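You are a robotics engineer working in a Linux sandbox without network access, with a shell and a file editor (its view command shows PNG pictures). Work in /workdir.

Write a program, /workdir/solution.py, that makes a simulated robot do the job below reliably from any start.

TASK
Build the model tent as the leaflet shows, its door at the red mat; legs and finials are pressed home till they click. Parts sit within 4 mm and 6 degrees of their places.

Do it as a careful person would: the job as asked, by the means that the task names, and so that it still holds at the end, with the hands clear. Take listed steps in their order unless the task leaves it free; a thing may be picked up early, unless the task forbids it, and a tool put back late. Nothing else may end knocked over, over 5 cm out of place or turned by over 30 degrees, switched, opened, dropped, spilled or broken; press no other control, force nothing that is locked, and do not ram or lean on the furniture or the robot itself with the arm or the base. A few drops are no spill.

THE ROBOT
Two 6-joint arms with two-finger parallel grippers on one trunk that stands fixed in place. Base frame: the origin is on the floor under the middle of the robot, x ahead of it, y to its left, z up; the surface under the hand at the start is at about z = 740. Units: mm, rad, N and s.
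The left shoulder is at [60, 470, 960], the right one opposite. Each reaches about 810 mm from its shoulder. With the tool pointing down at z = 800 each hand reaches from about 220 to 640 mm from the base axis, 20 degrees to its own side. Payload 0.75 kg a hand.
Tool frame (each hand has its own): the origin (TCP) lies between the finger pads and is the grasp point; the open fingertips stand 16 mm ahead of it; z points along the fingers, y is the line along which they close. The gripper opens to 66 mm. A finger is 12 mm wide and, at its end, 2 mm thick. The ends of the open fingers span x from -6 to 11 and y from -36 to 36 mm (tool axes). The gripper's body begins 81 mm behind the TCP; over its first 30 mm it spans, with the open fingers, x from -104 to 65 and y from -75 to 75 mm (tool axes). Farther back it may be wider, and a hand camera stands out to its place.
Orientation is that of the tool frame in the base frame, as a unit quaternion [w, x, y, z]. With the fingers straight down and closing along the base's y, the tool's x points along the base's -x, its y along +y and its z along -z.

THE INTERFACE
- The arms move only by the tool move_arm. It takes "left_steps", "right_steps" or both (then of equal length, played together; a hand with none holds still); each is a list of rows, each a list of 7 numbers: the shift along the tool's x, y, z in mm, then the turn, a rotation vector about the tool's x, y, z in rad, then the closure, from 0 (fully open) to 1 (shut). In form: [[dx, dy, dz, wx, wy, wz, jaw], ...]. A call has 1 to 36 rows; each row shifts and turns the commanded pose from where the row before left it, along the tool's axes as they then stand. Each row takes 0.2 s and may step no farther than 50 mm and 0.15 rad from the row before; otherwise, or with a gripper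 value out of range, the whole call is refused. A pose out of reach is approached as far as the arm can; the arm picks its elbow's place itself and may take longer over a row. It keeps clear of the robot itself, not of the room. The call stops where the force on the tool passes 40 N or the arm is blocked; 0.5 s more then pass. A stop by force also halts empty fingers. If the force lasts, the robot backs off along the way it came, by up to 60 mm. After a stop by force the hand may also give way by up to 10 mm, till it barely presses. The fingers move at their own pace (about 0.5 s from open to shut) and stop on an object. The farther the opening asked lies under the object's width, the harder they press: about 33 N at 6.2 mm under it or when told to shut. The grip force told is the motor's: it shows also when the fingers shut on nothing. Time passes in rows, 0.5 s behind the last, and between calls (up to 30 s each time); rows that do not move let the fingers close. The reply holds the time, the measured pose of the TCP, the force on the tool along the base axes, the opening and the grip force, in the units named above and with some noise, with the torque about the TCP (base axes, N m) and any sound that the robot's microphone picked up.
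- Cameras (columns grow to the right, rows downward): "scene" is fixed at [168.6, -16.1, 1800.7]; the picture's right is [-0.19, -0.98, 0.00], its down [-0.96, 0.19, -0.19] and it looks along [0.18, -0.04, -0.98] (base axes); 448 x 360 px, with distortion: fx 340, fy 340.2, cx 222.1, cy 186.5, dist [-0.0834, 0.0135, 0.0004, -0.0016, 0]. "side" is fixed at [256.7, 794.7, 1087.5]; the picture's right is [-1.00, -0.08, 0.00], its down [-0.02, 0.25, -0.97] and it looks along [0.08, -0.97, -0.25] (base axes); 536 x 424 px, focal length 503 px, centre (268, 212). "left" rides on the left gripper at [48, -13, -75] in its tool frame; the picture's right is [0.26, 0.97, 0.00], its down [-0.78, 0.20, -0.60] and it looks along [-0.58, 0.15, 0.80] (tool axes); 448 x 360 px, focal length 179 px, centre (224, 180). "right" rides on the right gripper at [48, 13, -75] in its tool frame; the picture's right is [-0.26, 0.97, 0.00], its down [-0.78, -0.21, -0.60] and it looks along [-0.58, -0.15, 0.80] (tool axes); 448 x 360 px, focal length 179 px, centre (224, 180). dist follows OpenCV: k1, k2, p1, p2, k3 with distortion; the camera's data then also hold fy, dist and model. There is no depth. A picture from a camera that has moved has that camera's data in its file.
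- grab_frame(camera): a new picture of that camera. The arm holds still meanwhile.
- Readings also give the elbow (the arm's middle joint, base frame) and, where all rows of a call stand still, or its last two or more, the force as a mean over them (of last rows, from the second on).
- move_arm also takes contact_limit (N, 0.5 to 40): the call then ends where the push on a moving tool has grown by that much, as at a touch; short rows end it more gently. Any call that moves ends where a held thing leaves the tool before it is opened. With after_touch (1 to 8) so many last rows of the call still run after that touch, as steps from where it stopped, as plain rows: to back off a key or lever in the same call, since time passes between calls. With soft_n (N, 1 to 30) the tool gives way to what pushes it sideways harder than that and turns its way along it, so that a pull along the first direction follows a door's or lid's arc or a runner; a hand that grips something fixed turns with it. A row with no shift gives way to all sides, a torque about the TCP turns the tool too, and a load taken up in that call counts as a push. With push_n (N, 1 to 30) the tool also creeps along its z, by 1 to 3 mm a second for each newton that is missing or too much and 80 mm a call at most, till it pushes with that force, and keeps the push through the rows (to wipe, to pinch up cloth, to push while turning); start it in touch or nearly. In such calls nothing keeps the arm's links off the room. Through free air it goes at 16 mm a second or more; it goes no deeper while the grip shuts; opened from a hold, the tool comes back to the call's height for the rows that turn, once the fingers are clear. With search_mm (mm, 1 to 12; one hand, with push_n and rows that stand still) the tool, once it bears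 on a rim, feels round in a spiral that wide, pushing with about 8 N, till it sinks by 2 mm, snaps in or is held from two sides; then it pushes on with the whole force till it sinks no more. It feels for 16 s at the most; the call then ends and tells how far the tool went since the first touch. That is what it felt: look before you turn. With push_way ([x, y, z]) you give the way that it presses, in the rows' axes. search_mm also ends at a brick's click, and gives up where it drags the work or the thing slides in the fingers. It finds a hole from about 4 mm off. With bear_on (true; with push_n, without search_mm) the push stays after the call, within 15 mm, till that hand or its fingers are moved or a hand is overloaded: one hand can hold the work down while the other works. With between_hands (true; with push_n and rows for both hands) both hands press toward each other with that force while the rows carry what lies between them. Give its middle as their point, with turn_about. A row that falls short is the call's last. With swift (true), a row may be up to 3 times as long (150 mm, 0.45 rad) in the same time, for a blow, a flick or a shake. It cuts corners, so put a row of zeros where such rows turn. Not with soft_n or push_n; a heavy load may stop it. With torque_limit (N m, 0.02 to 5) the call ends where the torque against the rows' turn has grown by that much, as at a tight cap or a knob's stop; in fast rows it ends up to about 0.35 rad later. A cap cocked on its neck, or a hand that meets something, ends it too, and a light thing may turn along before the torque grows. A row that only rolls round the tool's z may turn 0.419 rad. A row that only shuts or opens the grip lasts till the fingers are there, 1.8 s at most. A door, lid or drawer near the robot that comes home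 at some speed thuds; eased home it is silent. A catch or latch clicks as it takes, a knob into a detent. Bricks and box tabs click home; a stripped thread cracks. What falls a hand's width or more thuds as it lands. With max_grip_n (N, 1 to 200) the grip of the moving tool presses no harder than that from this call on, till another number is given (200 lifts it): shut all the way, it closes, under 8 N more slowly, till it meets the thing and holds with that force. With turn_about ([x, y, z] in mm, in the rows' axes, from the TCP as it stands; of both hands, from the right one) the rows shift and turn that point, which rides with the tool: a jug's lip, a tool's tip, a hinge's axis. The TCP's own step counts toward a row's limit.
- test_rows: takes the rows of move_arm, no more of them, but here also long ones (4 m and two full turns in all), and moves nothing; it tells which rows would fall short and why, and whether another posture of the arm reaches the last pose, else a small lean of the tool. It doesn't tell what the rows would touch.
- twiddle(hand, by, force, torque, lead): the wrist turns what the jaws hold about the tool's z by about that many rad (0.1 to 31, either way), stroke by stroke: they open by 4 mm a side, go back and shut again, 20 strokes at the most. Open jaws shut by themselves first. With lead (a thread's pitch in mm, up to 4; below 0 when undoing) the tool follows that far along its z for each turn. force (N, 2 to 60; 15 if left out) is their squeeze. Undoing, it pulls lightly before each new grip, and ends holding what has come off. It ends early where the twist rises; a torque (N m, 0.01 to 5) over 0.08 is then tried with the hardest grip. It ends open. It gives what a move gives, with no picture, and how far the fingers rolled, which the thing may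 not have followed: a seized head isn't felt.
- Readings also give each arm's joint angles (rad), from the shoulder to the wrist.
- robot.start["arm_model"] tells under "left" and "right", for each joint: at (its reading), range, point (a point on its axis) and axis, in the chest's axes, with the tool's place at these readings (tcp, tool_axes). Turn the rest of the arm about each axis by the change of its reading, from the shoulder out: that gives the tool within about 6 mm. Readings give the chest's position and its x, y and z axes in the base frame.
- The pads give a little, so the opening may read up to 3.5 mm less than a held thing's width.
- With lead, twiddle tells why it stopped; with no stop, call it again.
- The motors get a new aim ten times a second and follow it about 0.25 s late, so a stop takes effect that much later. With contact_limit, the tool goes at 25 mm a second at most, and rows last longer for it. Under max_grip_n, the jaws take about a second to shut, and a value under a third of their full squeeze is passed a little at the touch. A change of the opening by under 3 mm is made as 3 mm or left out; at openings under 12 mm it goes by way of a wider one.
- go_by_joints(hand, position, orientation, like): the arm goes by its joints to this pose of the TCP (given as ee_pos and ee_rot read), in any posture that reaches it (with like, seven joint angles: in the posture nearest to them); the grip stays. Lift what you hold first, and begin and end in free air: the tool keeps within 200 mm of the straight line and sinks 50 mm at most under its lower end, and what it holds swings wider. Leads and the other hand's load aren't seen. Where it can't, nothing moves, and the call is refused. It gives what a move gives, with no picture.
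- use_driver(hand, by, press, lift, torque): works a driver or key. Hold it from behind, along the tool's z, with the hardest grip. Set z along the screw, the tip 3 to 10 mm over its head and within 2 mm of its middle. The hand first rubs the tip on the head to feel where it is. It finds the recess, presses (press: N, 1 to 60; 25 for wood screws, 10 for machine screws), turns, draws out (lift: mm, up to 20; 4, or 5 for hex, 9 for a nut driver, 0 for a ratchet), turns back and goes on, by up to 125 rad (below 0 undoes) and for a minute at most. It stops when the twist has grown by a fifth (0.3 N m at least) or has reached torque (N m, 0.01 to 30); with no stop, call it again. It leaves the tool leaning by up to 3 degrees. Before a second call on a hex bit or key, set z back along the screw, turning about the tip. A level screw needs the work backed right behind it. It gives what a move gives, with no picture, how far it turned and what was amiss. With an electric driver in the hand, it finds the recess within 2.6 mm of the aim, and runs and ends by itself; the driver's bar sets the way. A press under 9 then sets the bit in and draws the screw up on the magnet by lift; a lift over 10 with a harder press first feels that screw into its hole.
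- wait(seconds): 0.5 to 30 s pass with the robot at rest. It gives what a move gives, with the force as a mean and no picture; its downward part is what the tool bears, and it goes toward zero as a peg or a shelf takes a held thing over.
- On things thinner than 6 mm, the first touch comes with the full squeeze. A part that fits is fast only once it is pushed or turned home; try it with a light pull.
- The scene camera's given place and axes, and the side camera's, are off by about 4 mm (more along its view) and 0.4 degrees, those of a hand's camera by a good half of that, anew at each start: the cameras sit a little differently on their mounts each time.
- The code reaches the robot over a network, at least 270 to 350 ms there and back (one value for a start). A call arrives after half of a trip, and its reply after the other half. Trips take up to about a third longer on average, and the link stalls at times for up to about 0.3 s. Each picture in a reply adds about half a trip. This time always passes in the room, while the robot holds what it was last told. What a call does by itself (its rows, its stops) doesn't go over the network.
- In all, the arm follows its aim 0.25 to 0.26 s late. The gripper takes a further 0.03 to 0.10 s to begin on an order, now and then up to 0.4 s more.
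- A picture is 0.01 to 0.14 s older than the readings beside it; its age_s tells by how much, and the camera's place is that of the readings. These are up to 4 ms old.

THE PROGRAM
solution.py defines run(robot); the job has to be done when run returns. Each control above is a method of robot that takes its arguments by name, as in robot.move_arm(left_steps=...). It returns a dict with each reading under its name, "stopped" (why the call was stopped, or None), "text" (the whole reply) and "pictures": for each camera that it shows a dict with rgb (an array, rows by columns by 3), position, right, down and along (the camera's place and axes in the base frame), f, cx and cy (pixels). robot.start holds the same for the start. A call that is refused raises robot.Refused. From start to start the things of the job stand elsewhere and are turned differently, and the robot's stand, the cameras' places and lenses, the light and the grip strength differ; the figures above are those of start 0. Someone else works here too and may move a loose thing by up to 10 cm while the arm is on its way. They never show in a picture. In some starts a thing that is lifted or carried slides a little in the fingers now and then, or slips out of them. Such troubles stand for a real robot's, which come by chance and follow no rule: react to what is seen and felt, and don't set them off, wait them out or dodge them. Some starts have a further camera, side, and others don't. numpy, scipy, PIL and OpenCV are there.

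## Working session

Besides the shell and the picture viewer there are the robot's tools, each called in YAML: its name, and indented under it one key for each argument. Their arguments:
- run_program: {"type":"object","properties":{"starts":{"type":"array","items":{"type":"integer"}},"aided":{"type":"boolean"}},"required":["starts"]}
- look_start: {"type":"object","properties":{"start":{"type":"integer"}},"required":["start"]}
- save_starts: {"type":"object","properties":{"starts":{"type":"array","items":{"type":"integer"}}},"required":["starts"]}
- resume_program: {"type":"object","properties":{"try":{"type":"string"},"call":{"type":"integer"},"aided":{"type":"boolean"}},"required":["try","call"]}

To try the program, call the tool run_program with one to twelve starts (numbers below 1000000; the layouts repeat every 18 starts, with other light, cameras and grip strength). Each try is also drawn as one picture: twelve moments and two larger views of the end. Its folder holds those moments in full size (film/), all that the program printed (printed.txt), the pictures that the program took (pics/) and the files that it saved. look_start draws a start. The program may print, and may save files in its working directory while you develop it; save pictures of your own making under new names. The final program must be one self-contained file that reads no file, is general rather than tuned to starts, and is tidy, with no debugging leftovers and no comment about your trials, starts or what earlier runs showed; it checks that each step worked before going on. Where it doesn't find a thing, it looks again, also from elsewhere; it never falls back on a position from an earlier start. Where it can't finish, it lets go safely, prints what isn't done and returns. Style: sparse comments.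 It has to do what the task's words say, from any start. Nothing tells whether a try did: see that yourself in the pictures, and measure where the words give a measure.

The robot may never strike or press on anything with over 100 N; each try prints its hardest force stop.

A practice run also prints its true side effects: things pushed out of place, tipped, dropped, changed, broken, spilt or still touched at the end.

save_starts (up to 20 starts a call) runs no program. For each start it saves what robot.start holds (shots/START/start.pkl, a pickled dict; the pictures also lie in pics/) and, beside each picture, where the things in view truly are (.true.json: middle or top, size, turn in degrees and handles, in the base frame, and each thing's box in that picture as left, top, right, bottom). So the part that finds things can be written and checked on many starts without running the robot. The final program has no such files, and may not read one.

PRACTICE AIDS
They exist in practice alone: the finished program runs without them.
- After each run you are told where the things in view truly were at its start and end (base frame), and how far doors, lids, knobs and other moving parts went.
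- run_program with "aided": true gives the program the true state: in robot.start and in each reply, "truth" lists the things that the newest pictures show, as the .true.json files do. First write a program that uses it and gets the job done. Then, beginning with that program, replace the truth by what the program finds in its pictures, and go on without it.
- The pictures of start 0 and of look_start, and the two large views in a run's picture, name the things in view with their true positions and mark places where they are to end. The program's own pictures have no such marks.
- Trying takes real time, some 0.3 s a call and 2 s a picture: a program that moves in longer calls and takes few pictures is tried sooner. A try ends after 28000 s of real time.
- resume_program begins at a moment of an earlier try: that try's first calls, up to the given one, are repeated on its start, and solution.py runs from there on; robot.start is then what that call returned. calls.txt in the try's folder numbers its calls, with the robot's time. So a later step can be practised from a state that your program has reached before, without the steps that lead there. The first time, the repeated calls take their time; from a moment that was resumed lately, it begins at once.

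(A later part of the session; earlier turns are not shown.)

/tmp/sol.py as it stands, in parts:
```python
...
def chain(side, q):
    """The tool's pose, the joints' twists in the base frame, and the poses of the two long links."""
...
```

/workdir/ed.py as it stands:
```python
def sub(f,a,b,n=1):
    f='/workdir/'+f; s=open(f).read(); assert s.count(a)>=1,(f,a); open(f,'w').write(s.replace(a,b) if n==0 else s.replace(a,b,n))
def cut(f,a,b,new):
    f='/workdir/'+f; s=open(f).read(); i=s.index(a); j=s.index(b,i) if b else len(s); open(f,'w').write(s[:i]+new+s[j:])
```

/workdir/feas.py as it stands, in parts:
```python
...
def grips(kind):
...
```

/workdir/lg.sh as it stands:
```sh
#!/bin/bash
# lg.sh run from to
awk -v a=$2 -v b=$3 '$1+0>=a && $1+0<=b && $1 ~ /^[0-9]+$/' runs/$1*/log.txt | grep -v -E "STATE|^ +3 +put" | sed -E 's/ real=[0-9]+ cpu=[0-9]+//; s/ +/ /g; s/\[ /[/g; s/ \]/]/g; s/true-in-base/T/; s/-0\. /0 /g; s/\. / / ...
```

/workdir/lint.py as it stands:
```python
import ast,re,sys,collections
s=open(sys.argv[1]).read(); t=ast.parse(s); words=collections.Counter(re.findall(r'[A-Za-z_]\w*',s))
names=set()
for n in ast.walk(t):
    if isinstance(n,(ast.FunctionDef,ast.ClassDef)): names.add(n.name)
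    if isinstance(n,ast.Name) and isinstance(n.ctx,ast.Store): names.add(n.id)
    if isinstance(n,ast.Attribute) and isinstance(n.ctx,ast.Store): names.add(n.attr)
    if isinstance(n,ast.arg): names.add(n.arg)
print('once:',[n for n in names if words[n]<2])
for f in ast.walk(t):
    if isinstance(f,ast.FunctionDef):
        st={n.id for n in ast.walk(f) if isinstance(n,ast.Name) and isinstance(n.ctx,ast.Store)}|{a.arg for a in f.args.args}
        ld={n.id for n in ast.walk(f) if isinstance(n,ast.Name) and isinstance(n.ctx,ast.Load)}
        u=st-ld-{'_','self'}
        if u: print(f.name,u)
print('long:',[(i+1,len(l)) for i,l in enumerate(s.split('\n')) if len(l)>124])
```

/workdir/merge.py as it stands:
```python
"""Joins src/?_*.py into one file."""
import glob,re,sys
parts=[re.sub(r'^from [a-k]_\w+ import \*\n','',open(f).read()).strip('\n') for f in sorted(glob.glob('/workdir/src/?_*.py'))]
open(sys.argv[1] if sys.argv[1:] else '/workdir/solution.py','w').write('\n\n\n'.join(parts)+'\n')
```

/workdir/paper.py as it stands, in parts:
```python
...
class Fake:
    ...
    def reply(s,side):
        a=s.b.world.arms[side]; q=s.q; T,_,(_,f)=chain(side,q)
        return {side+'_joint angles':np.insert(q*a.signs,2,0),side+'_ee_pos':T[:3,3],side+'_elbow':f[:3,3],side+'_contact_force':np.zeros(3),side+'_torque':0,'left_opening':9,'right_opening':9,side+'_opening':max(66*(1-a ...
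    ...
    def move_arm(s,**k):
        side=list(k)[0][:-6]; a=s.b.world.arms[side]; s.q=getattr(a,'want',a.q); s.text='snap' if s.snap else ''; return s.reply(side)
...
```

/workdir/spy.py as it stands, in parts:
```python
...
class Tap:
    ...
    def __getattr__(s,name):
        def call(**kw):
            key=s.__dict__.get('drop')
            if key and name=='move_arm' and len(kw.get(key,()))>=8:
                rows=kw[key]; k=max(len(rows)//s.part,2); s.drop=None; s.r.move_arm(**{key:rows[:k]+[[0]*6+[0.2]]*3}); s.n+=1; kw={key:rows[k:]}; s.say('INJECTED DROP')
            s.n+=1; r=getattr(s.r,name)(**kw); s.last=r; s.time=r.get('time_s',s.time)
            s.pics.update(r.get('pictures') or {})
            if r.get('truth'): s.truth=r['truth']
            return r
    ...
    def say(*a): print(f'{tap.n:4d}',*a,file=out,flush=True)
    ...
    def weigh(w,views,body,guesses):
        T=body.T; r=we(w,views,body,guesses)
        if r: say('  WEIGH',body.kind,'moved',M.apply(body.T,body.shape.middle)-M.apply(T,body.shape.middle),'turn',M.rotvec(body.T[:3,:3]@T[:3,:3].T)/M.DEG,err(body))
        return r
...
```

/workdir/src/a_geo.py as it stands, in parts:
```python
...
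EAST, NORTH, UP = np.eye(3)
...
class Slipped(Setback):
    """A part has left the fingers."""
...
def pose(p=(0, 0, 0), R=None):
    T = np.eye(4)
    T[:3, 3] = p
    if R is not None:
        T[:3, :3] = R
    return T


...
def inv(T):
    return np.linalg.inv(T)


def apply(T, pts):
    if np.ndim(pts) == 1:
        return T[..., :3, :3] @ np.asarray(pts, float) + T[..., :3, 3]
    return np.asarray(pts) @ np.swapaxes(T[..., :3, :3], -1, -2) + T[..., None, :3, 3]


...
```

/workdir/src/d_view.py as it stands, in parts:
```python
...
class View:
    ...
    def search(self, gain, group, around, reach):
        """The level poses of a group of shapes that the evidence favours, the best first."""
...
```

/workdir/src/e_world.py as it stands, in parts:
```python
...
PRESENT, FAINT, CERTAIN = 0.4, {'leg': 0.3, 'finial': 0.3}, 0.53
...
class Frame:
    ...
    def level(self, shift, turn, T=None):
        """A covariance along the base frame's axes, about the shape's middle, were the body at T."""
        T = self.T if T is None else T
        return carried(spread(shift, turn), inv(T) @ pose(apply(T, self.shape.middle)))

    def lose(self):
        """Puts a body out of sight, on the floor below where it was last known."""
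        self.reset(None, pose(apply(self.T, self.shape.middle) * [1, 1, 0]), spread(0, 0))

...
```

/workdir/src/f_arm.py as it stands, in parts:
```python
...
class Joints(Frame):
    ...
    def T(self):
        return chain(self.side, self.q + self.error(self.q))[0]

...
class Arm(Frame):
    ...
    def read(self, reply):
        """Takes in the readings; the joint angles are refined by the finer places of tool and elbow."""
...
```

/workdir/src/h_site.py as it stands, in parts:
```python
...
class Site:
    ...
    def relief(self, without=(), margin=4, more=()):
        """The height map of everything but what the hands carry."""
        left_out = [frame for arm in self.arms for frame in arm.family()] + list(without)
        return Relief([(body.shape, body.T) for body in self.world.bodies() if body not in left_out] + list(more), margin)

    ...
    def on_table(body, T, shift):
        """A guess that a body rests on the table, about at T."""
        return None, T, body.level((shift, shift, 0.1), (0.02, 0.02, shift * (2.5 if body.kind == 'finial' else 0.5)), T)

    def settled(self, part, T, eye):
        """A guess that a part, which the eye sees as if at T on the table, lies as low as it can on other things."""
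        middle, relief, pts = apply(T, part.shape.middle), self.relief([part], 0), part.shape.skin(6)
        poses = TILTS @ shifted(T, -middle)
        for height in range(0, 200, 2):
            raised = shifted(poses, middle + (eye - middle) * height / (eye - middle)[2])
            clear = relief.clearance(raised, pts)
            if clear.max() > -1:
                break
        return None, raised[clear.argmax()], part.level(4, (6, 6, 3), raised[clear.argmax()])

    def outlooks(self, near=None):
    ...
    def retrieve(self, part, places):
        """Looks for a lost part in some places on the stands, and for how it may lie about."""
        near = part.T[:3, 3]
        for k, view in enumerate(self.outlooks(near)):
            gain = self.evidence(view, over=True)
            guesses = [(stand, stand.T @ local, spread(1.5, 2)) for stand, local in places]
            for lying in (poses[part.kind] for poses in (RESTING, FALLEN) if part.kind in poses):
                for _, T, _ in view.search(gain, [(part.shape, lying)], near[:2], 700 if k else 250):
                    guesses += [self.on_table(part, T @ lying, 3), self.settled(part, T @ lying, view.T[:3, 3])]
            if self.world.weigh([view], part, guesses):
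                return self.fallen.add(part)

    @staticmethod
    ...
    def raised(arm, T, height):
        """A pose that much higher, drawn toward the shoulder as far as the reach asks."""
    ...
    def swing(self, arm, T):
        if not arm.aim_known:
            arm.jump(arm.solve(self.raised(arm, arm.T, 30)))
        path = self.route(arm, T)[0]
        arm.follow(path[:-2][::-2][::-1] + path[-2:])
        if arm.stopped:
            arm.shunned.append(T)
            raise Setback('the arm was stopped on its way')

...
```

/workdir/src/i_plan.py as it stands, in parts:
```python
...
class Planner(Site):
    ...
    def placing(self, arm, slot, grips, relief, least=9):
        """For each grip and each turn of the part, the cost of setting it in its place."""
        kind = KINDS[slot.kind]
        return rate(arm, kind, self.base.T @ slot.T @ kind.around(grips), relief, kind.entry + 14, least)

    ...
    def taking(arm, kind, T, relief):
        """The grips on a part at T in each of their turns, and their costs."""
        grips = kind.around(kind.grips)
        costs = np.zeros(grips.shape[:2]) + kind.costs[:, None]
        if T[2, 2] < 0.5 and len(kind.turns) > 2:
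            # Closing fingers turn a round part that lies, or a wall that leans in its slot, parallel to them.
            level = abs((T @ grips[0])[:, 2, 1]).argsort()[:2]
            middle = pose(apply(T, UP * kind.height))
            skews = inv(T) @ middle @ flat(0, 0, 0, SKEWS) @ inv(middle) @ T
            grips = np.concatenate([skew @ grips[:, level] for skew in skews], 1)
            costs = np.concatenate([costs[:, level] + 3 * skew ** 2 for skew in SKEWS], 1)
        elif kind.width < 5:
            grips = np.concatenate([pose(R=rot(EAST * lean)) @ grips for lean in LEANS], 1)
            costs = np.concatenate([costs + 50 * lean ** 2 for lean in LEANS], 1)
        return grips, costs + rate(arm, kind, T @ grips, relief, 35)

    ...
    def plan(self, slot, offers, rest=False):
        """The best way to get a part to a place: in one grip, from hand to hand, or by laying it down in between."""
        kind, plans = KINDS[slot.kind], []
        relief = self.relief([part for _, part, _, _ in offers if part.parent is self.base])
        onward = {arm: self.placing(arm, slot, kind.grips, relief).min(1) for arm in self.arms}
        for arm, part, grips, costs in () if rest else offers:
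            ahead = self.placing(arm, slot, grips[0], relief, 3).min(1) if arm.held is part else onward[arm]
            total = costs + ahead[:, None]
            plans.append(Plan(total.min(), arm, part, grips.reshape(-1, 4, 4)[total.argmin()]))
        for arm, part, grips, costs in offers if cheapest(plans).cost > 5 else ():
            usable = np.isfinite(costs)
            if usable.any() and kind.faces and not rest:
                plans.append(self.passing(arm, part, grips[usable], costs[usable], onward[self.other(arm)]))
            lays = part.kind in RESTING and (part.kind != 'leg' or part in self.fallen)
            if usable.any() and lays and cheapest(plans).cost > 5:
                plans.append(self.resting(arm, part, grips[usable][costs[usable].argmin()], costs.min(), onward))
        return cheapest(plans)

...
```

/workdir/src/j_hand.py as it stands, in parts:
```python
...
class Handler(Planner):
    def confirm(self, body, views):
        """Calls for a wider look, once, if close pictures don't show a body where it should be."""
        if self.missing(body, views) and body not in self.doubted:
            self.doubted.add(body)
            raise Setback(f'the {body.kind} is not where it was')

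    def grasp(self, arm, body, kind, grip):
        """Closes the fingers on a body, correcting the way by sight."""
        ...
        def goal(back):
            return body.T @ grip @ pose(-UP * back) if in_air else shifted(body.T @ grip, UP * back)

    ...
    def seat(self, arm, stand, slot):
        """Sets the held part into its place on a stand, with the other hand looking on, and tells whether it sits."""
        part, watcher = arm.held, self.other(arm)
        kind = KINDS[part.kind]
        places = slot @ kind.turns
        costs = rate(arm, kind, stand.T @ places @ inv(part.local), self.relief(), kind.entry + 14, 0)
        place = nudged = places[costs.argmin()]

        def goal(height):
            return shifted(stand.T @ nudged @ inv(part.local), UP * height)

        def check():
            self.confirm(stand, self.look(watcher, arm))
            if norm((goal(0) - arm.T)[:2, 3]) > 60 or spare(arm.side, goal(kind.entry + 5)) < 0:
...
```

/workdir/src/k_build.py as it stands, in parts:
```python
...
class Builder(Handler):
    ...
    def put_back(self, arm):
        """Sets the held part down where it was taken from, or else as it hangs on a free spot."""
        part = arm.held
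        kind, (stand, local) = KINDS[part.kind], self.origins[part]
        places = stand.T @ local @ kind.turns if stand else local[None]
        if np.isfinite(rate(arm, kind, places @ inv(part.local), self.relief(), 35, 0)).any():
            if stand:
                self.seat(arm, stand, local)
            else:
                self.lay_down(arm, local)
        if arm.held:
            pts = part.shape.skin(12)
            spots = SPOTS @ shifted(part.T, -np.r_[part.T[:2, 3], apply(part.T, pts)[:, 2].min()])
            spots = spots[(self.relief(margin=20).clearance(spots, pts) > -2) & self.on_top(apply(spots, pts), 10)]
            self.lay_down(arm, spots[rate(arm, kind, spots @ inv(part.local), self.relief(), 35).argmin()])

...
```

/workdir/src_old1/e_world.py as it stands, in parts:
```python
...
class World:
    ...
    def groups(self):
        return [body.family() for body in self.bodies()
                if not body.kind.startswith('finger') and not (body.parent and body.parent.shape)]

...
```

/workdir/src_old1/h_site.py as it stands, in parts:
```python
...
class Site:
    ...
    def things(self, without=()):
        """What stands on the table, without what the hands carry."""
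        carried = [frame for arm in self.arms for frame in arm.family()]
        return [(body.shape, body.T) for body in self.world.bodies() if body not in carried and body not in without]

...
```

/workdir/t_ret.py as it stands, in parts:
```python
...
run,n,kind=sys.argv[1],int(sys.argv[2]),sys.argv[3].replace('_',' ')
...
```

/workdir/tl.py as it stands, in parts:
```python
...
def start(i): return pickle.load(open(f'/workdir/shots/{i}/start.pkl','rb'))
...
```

View /workdir/v/a.png

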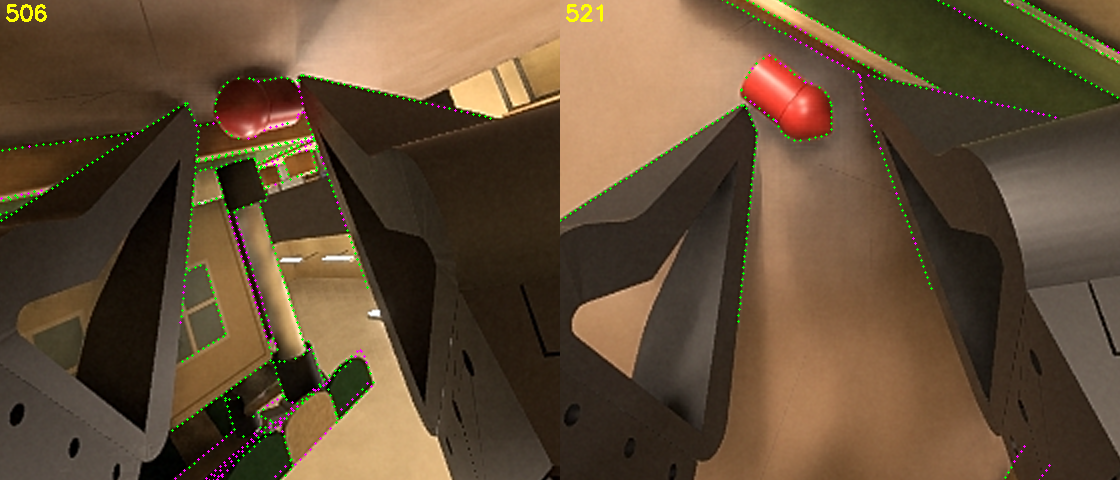

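```bash
cd /workdir && grep -n "def search" -A48 src/d_view.py; grep -n "def evidence" -A26 src/d_view.py
```

```text
300:    def search(self, gain, group, around, reach):
301-        """The level poses of a group of shapes that the evidence favours, the best first."""
302-        wide = np.stack([cv2.dilate(layer, np.ones((2, 2))) for layer in gain])
303-        found = [self.polish(wide, group, flat(*place, TABLE, yaw), 100, 33, 12, 6)
304-                 for place in self.likely_places(gain, group, around, reach) for yaw in np.arange(0, 360, 18) * DEG]
305-        for keep, count, span, turn in ((8, 300, 6, 3), (4, 900, 3, 1.5), (2, 1500, 1.5, 0.7)):
306-            found.sort(key=lambda entry: -entry[0])
307-            poses = [T for _, T, _ in found[:keep]] + [T @ flat(0, 0, 0, np.pi) for _, T, _ in found[:1]]
308-            found = [self.polish(gain, group, T, count, span, 5, turn) for T in poses]
309-        return sorted((entry for entry in found if entry[2] > 0.05), key=lambda entry: -entry[0])
238:    def evidence(self, scene, over=False):
239-        """For each class and pixel, how much better it explains the bare table, or also what is known to stand there."""
240-        p, table = self.chances(0), CLASSES.index('table')
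241-        u = np.stack(np.meshgrid(*(np.arange(0.5, n, 2) for n in self.size)), -1)
242-        material = self.cast(scene, u.reshape(-1, 2))[1].reshape(u.shape[:2]).astype(np.uint8)
243-        material = cv2.resize(material, tuple(self.size), interpolation=cv2.INTER_NEAREST)
244-        bare = (material == MAT['table']).astype(np.uint8)
245-        usable = 1 - np.isin(material, [MAT['unknown'], MAT['finger'], MAT['robot']]).astype(np.uint8) if over else bare
246-        expected = np.stack([cv2.dilate((CLASS_OF[material] == k) * usable, np.ones((5, 5))) for k in range(len(p))])
247-        explained = (p * expected).sum(0)
248-        gain = np.log((p + 0.1) / (0.2 + 0.6 * explained)) - 0.3 * expected
249-        gain[table] = np.log((explained + 0.1) / (0.2 + 0.6 * explained)) - 0.3
250-        gain[CLASSES.index('metal')] = np.maximum(gain[CLASSES.index('metal')], 0)
251-        plain = cv2.erode(bare * (self.chances(1)[table] > 0.6), np.ones((7, 7)))
252-        top = usable - bare
253-        if plain.any():
254-            cv2.fillConvexPoly(top, cv2.convexHull(cv2.findNonZero(plain)), 1)
255-        hidden = 1 - cv2.erode(usable, np.ones((3, 3))) * cv2.dilate(top, np.ones((5, 5)))
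256-        hidden[[0, -1]] = hidden[:, [0, -1]] = 1
257-        gain[0], gain[:, hidden > 0] = 0, 0
258-        return gain
259-
260-    def template(self, group, T, count):
261-        """Points on a group of shapes and on the table around it, the classes they should show, and their area."""
262-        placed = inv(self.T) @ T
263-        group = [(shape, placed @ local) for shape, local in group]
264-        corners = self.pixel(np.vstack([apply(T, shape.hull) for shape, T in group])).clip(-100, self.size + 100)
```

```bash
cd /workdir && ls runs | tail -70 | tr '\n' ' '; cat > t_gr.py <<'E'
import glob,re,numpy as np
rows=[]
for f in sorted(glob.glob('runs/01[5-9]*/log.txt')+glob.glob('runs/02*/log.txt')):
    L=open(f).read().split('\n'); inpick=False
    for l in L:
        if ' PICK ' in l: inpick=True; kind=l.split('PICK')[1][:22]
        elif re.search(r' (SEAT|HAND_OVER|LAY_DOWN|RECOVER|STATE)',l): inpick=False
        m=re.search(r'line \[(.*?)\] miss \[(.*?)\].*F \[(.*?)\] o ([\d.]+)',l)
        if inpick and m:
            d,ms,F=[np.array(x.split(),float) for x in m.groups()[:3]]
            if d[2]<-5: rows.append((ms[2],F[2],d[2],kind,f[5:18],l[:4]))
rows.sort(key=lambda r:-r[0]); print(len(rows))
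for r in rows[:22]: print(r)
E
python t_gr.py
```

```text
003_start4 004_start4 005_start0 006_start0 007_start0 008_start0 009_start0 010_start0 011_start5 012_start18 012_start19 012_start20 012_start21 012_start22 012_start23 012_start24 012_start25 012_start26 013_start13 014_start13 015_start13 015_start14 016_start36 016_start37 016_start40 016_start41 016_start44 016_start47 017_start36 017_start37 018_start36 018_start37 018_start38 018_start39 018_start41 018_start42 018_start44 018_start53 019_start39 019_start58 019_start61 019_start63 019_start64 019_start65 019_start66 019_start71 020_start103 020_start104 020_start105 020_start106 020_start109 020_start110 020_start113 020_start114 020_start116 020_start118 020_start119 020_start125 021_start105 021_start118 021_start127 021_start128 021_start129 021_start130 021_start131 021_start132 021_start133 021_start134 021_start135 021_start138 1052
(np.float64(103.5), np.float64(-4.0), np.float64(-101.2), ' left roof [-14.   0. ', '021_start128/', ' 616')
(np.float64(102.6), np.float64(3.0), np.float64(-77.7), ' left roof [-14.   0. ', '021_start128/', ' 614')
(np.float64(59.7), np.float64(-3.0), np.float64(-51.8), ' left roof [-14.   0. ', '021_start128/', ' 613')
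(np.float64(51.8), np.float64(-3.0), np.float64(-44.8), ' left roof [-14.   0. ', '021_start128/', ' 612')
(np.float64(47.2), np.float64(-2.0), np.float64(-42.2), ' left roof [-14.   0. ', '021_start128/', ' 610')
(np.float64(28.6), np.float64(2.0), np.float64(-27.5), ' right finial [-8.  5.', '021_start128/', ' 685')
(np.float64(27.3), np.float64(2.0), np.float64(-31.5), ' right finial [-8.  5.', '021_start128/', ' 683')
(np.float64(27.0), np.float64(2.0), np.float64(-28.6), ' right finial [-8.  5.', '021_start128/', ' 686')
(np.float64(24.7), np.float64(2.0), np.float64(-24.1), ' right finial [-6. -0.', '016_start40/l', ' 454')
(np.float64(24.7), np.float64(2.0), np.float64(-24.2), ' right finial [-6.  0.', '016_start40/l', ' 518')
(np.float64(24.6), np.float64(1.0), np.float64(-24.0), ' right finial [-6. -0.', '016_start40/l', ' 446')
(np.float64(24.6), np.float64(2.0), np.float64(-24.2), ' right finial [-6. -0.', '016_start40/l', ' 494')
(np.float64(24.4), np.float64(2.0), np.float64(-24.1), ' right finial [-6.  0.', '016_start40/l', ' 470')
(np.float64(24.4), np.float64(1.0), np.float64(-24.1), ' right finial [-6. -0.', '016_start40/l', ' 486')
(np.float64(24.2), np.float64(2.0), np.float64(-23.9), ' right finial [-6.  0.', '016_start40/l', ' 438')
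(np.float64(24.2), np.float64(1.0), np.float64(-24.2), ' right finial [-6.  0.', '016_start40/l', ' 502')
(np.float64(24.1), np.float64(2.0), np.float64(-23.6), ' right finial [-6.  0.', '016_start40/l', ' 510')
(np.float64(24.0), np.float64(0.0), np.float64(-23.8), ' right finial [-6. -0.', '016_start40/l', ' 462')
(np.float64(24.0), np.float64(1.0), np.float64(-23.9), ' right finial [-6.  0.', '016_start40/l', ' 478')
(np.float64(22.4), np.float64(2.0), np.float64(-45.0), ' right finial [-8.  5.', '021_start128/', ' 687')
(np.float64(21.2), np.float64(1.0), np.float64(-22.5), ' right finial [-8.  5.', '021_start128/', ' 689')
(np.float64(20.0), np.float64(2.0), np.float64(-20.3), ' right finial [-8.  5.', '021_start128/', ' 696')
```

```bash
cd /workdir && sed -i "s/if d\[2\]<-5:/if d[2]<-5 and '016_start40' not in f and '021_start128' not in f:/; s/print(r)/print(*r)/" t_gr.py && python t_gr.py; sed -n 280,299p src/d_view.py; ./lg.sh 021_start128 596 617 150
```

```text
956
10.7 -2.0 -8.3  right roof [-18.   0. 021_start105/  394
9.5 -2.0 -10.7  right roof [-18.   0. 021_start105/  395
8.3 -2.0 -8.8  right roof [-18.   0. 021_start105/  392
7.2 -2.0 -7.7  right roof [-18.   0. 021_start105/  399
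5.7 2.0 -17.9  right window wall [-4 021_start138/  174
5.6 16.0 -13.2  right finial [-8. -3. 021_start131/  523
4.8 1.0 -19.4  right gable frame [ 1 018_start44/l  346
4.5 6.0 -11.2  right leg [-8. -1. 77 021_start134/   49
4.4 2.0 -22.8  right window wall [21 019_start65/l  223
4.1 13.0 -14.8  right leg [-8. -1. 77 021_start134/   51
3.6 2.0 -19.4  right window wall [-2 019_start61/l  188
3.6 6.0 -23.1  right leg [-8. -1. 77 021_start134/   46
3.5 2.0 -19.4  right finial [-7.  0. 015_start14/l  329
3.5 2.0 -21.6  right finial [-8.  0. 019_start66/l  417
3.4 2.0 -20.6  left leg [ 0. -1. 83. 016_start47/l   55
3.4 2.0 -23.4  left finial [-10.   1 018_start53/l  660
3.3 2.0 -19.4  left leg [ 3.  1. 82. 015_start14/l   60
3.1 3.0 -24.3  right ridge pole [-29 019_start39/l  402
3.0 2.0 -21.7  right leg [ 4. -1. 82 021_start131/   40
2.9 1.0 -22.7  left leg [ 2.  0. 82. 018_start53/l  118
2.8 2.0 -20.1  right ridge pole [-52 018_start37/l  445
2.8 2.0 -20.7  right leg [ 1.  1. 82 018_start38/l   26
    def likely_places(self, gain, group, around, reach):
        """A few spots on the table that show the colours of a group of shapes."""
        pts, classes, _ = self.template(group, flat(*around, TABLE), 150)
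        pts = apply(flat(0, 0, 0, RANDOM.uniform(0, 2 * np.pi, len(pts))), pts[:, None])[:, 0]
        places = np.array(box(*[np.arange(-reach, reach + 1, 12)] * 2)) + around
        places = places[(abs(places - [470, 0]) < [280, 600]).all(1)]
        scores = self.scores(np.maximum(gain, 0), flat(*places.T, TABLE), pts, classes, 1)
        for _ in range(4):
            if scores.max() > 0:
                yield places[scores.argmax()]
                scores[norm(places - places[scores.argmax()]) < 55] = 0

    def polish(self, gain, group, T, count, span, steps, turn):
        """The best of the level poses around T: its score, the pose, and the score per pixel."""
        offsets = np.array(box(*[np.linspace(-span, span, steps)] * 2, [-turn * DEG, 0, turn * DEG]))
        poses = flat(*(T[:2, 3] + offsets[:, :2]).T, TABLE, yaw_of(T) + offsets[:, 2])
        pts, classes, area = self.template(group, T, count)
        scores = self.scores(gain, poses, pts, classes, area)
        return scores.max(), poses[scores.argmax()], scores.max() / (len(pts) * area + 1)

 596 line [-1.5 2.2 -27.5] miss [0.3 0.1 1.8] rot [0.1 0.4 0.1] F [1 -1 2] o 40.1
 597 look l:roof640/48 base189/76 | roof[31 -88 0.5]t0/0
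 598 line [-1.3 -0.6 -23.4] miss [-0.2 -1.4 1.1] rot [-0.1 0.3 -0.1] F [2 0 3] o 40.1
 599 look l:roof687/49 base88/69 | roof[30.9 -88 0.4]t0/0
 601 SETBACK in pick the fingers closed to 0 mm on the roof
 601 RECOVER t=1581
 601 REVIEW t=1581
 601 SWING left [339 392 1038] tilt35 t=1581
 604 look s:base208/74 | roof[31.9 -87 -739.5]t0/0
 604 RETRIEVE roof t=1591
 604 SWING left [562 320 997] tilt10 t=1591
 607 look l:base349/63 | roof[31.9 -87 -739.5]t0/0
 607 WEIGH roof moved [-41.9 86.2 733.9] turn [-0.9 1.3 -67.5] roof[-10 -0.7 -5.6]t2/0
 607 BEGIN t=1609
 607 PICK left roof [-14 0 79] tilt15 t=1609
 607 SWING left [576 401 858] tilt15 t=1609
 609 look l:roof605/67 base90/71 | roof[-7 -0.7 -2.8]t1/0
 610 line [-36.3 7.2 -42.2] miss [40.2 -2.1 47.2] rot [2.8 13.1 -2] F [-6 1 -2] o 40.1
 611 look l:roof605/75 base87/72 | roof[-6.2 -0.3 -1.8]t0/0
 612 line [-38.4 2.7 -44.8] miss [42.6 3.7 51.8] rot [2.1 12 -2.4] F [-5 0 -3] o 40.1
 613 line [-42.6 -3.7 -51.8] miss [46.8 7.1 59.7] rot [1.1 10.1 -3] F [-3 0 -3] o 40.1
 614 line [-46.8 -7.1 -77.7] miss [50.4 4.1 102.6] rot [0.2 6.8 -4.4] F [7 0 3] o 40.1
 615 look l:roof520/75 base132/73 | roof[-5.6 -0.1 -1.4]t0/0
 616 ! stopped in row 28 (left hand): the arm was blocked; the commanded pose is now the measured one stops so far: 1 / stopped in row 28 (left hand):
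 616 line [-48.9 -3.5 -101.2] miss [49.2 2 103.5] rot [-0.1 6.5 -6] F [-8 1 -4] o 40.1
 616 SETBACK in pick the hand met something
 616 RECOVER t=1646
 616 REVIEW t=1646
 616 SWING left [339 392 1038] tilt35 t=1646
```

```bash
cd /workdir && cat > e1.py <<'E'
from ed import *
sub('src/f_arm.py','''        if reply['stopped'] or re.search(r'short by (?!0\\.0 mm)', reply['text']):
            self.aim, self.aim_known, self.stopped = chain(self.side, self.q)[0], False, True
        for arm in self.world.arms.values():
            if arm.held and reply[f'{arm.side}_opening'] < 1.3:
                part, arm.held = arm.held, None
                part.lose()
                raise Slipped(f'the {part.kind} has left the fingers')
''','''        emptied = [arm for arm in self.world.arms.values() if arm.held and reply[f'{arm.side}_opening'] < 1.3]
        if emptied or reply['stopped'] or re.search(r'short by (?!0\\.0 mm)', reply['text']):
            self.aim, self.aim_known, self.stopped = chain(self.side, self.q)[0], False, True
        for arm in emptied:
            part, arm.held = arm.held, None
            part.lose()
            raise Slipped(f'the {part.kind} has left the fingers')
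''')
sub('src/i_plan.py','''            ahead = self.placing(arm, slot, grips[0], relief, 3).min(1) if arm.held is part else onward[arm]
''','''            ahead = self.placing(arm, slot, grips[0], self.relief(margin=2), 3).min(1) if arm.held is part else onward[arm]
''')
sub('src/j_hand.py','''places @ inv(part.local), self.relief(), kind.entry + 14, 0)''','''places @ inv(part.local), self.relief(margin=2), kind.entry + 14, 0)''')
sub('src/k_build.py','''places @ inv(part.local), self.relief(), 35, 0)).any()''','''places @ inv(part.local), self.relief(margin=2), 35, 0)).any()''')
sub('src/i_plan.py','''middle = pose(apply(T, UP * kind.height))''','''middle = pose(apply(T, UP * (kind.height - 4)))''')
sub('src/j_hand.py','''                if arm.stopped:
                    arm.shunned.append(planned)''','''                if arm.stopped or (attempt and not back and (arm.T - goal(0))[2, 3] > 5):
                    arm.shunned.append(planned)''')
sub('src/j_hand.py','''            self.doubted.add(body)
''','''            self.doubted.add(body)
            if body in self.fallen and body.parent is None:
                body.lose()
''')
sub('src/d_view.py','[280, 600]','[280, 700]')
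sub('src/h_site.py','''        """A guess that a part, which the eye sees as if at T on the table, lies as low as it can on other things."""''','''        """Guesses that a part, which the eye sees as if at T on the table, lies as low as it can on other things."""''')
sub('src/h_site.py','''        return None, raised[clear.argmax()], part.level(4, (6, 6, 3), raised[clear.argmax()])
''','''        T = raised[clear.argmax()]
        return [(None, T, part.level(4, (6, 6, 3), T))] if height else []
''')
sub('src/h_site.py','''                    guesses += [self.on_table(part, T @ lying, 3), self.settled(part, T @ lying, view.T[:3, 3])]
            if self.world.weigh([view], part, guesses):
                return self.fallen.add(part)
''','''                    guesses += [self.on_table(part, T @ lying, 3)] + self.settled(part, T @ lying, view.T[:3, 3])
            if self.world.weigh([view], part, guesses) and view.found[part][1] > FAINT.get(part.kind, CERTAIN):
                return self.fallen.add(part)
            part.lose()
''')
sub('spy.py','''s.r.move_arm(**{key:rows[:k]+[[0]*6+[0.2]]*3}); s.n+=1; kw={key:rows[k:]}; s.say('INJECTED DROP')
            s.n+=1; r=getattr(s.r,name)(**kw);''','''s.r.move_arm(**{key:rows[:k]+[[0]*6+[0.2]]*3}); s.n+=1; kw={key:[[0]*6+[1]]*4}; s.say('INJECTED DROP')
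            s.n+=1; r=getattr(s.r,name)(**kw);''')
E
python e1.py && cat t_ret.py && cat pa.sh && grep -h "left the\|slip" runs/020_start103*/printed.txt runs/019*/log.txt runs/018*/log.txt | cut -c1-300 | head
```

```text
import sys,pickle,time; sys.path.insert(0,'src')
import ov,spy,numpy as np
from ov import M
from tl import *
run,n,kind=sys.argv[1],int(sys.argv[2]),sys.argv[3].replace('_',' ')
for k,before,after,pics,truth in ov.snaps(run):
    if k==n: break
w,cam=spy.load(before,M); s=M.Builder.__new__(M.Builder); s.world=w; s.arms=list(w.arms.values()); s.fallen=set()
P=[b for b in w.bodies() if b.kind==kind]; part=next((b for b in P if b.lost or b.parent in s.arms),P[0])
for a in s.arms: a.held=None
if not part.lost: part.lose()
v=M.View(pics[0],cam); w.observe(v); s.outlooks=lambda near:[v]
t=time.time(); s.retrieve(part,[]); print(time.time()-t,part.lost,M.apply(part.T,part.shape.middle),v.found.get(part),[(t['centre'],t['tilt'],t['yaw']) for t in truth if spy.NM.get(t['name'],t['name'])==kind])
save(ov.overlay(w,cam,pics[0]),'a')
#!/bin/bash
# pa.sh seed layouts...
seed=$1; shift
printf "%s\n" "$@" | xargs -P2 -I{} sh -c "python paper.py {} $seed 2>&1 | tail -1 | sed -E 's/time 0 real [0-9]+//' > /tmp/paper_{}.txt; grep -E 'HAUL|HAND_OVER|LAY|SETBACK|RISK|PUT|Error' /tmp/paper{}/log.txt | sed -E 's/ t=.*//; s/^ *[0-9]+ +//; s/ +/ /g; s/ tilt180//; s/ grip .*//' | awk '!s[\$0]++' | head -8 | tr '\n' ';' >> /tmp/paper_{}.txt"
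for i in "$@"; do cat /tmp/paper_$i.txt | tr '\n' ' '; echo; done
Setback: the ridge pole has left the fingers
 378   ! stopped in row 13 (right hand): the held thing left the tool; the commanded pose is now the measured one stopped in row 13 (right hand): the held thing left the tool; the commanded pose is now the measured one
 378 SETBACK in swing the ridge pole has left the fingers
 445   ! stopped in row 10 (left hand): the held thing left the tool; the commanded pose is now the measured one heard: thud / stopped in row 10 (left hand): the held thing left the tool; the commanded pose is now the measured one
 445 SETBACK in swing the roof has left the fingers
    raise Setback(f'the {self.held.kind} has left the fingers')
a_geo.Setback: the roof has left the fingers
 644   ! stopped in row 6 (right hand): the held thing left the tool; the commanded pose is now the measured one heard: snap / stopped in row 6 (right hand): the held thing left the tool; the commanded pose is now the measured one
 644 SETBACK in seat the finial has left the fingers
    raise Setback(f'the {self.held.kind} has left the fingers')
```

```bash
cd /workdir && cat > stub_drop.py <<'E'
import sys; sys.path.insert(0,'/workdir')
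import spy, k_build as M
def run(robot):
    h=int(robot.start['left_ee_pos'][0]*10+robot.start['right_ee_pos'][1]*10)
    drops=['finial','finial',['ridge pole','roof'][h%2]]; print(drops)
    spy.run(robot,M,lambda r: M.run(r),drops=drops)
E
python merge.py /tmp/m.py && python lint.py /tmp/m.py; timeout 560 ./pa.sh 0 6 5 15 2 | cut -c1-260
```

```text
once: ['run']
long: [(1524, 125)]
6 left 0 risks 0 calls 301  cpu 17 HAUL base left [-80. 40.] turn -30;HAND_OVER right [260. -90. 850.];HAND_OVER right [380. -90. 850.];
5 left 0 risks 0 calls 286  cpu 17 HAND_OVER left [440. 90. 850.];
15 left 0 risks 0 calls 273  cpu 20 
2 left 0 risks 0 calls 302  cpu 22 HAUL base left [-40. 20.] turn -15;HAND_OVER right [380. -90. 800.];
```

```bash
cd /workdir && cat > e2.py <<'E'
from ed import *
sub('src/i_plan.py','''            ahead = self.placing(arm, slot, grips[0], self.relief(margin=2), 3).min(1) if arm.held is part else onward[arm]
            total = costs + ahead[:, None]
''','''            if arm.held is part:
                total = costs + self.placing(arm, slot, grips[0], self.relief(margin=2), 3).min()
            else:
                total = costs + onward[arm][:, None]
''')
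E
python e2.py; python merge.py /tmp/m.py && python lint.py /tmp/m.py; timeout 560 ./pa.sh 0 6 13 | cut -c1-260; cp stub_drop.py solution.py
```

```text
once: ['run']
long: [(1526, 125)]
6 left 0 risks 0 calls 301  cpu 17 HAUL base left [-80. 40.] turn -30;HAND_OVER right [260. -90. 850.];HAND_OVER right [380. -90. 850.];
13 left 0 risks 0 calls 288  cpu 19 HAND_OVER right [260. 90. 800.];
```

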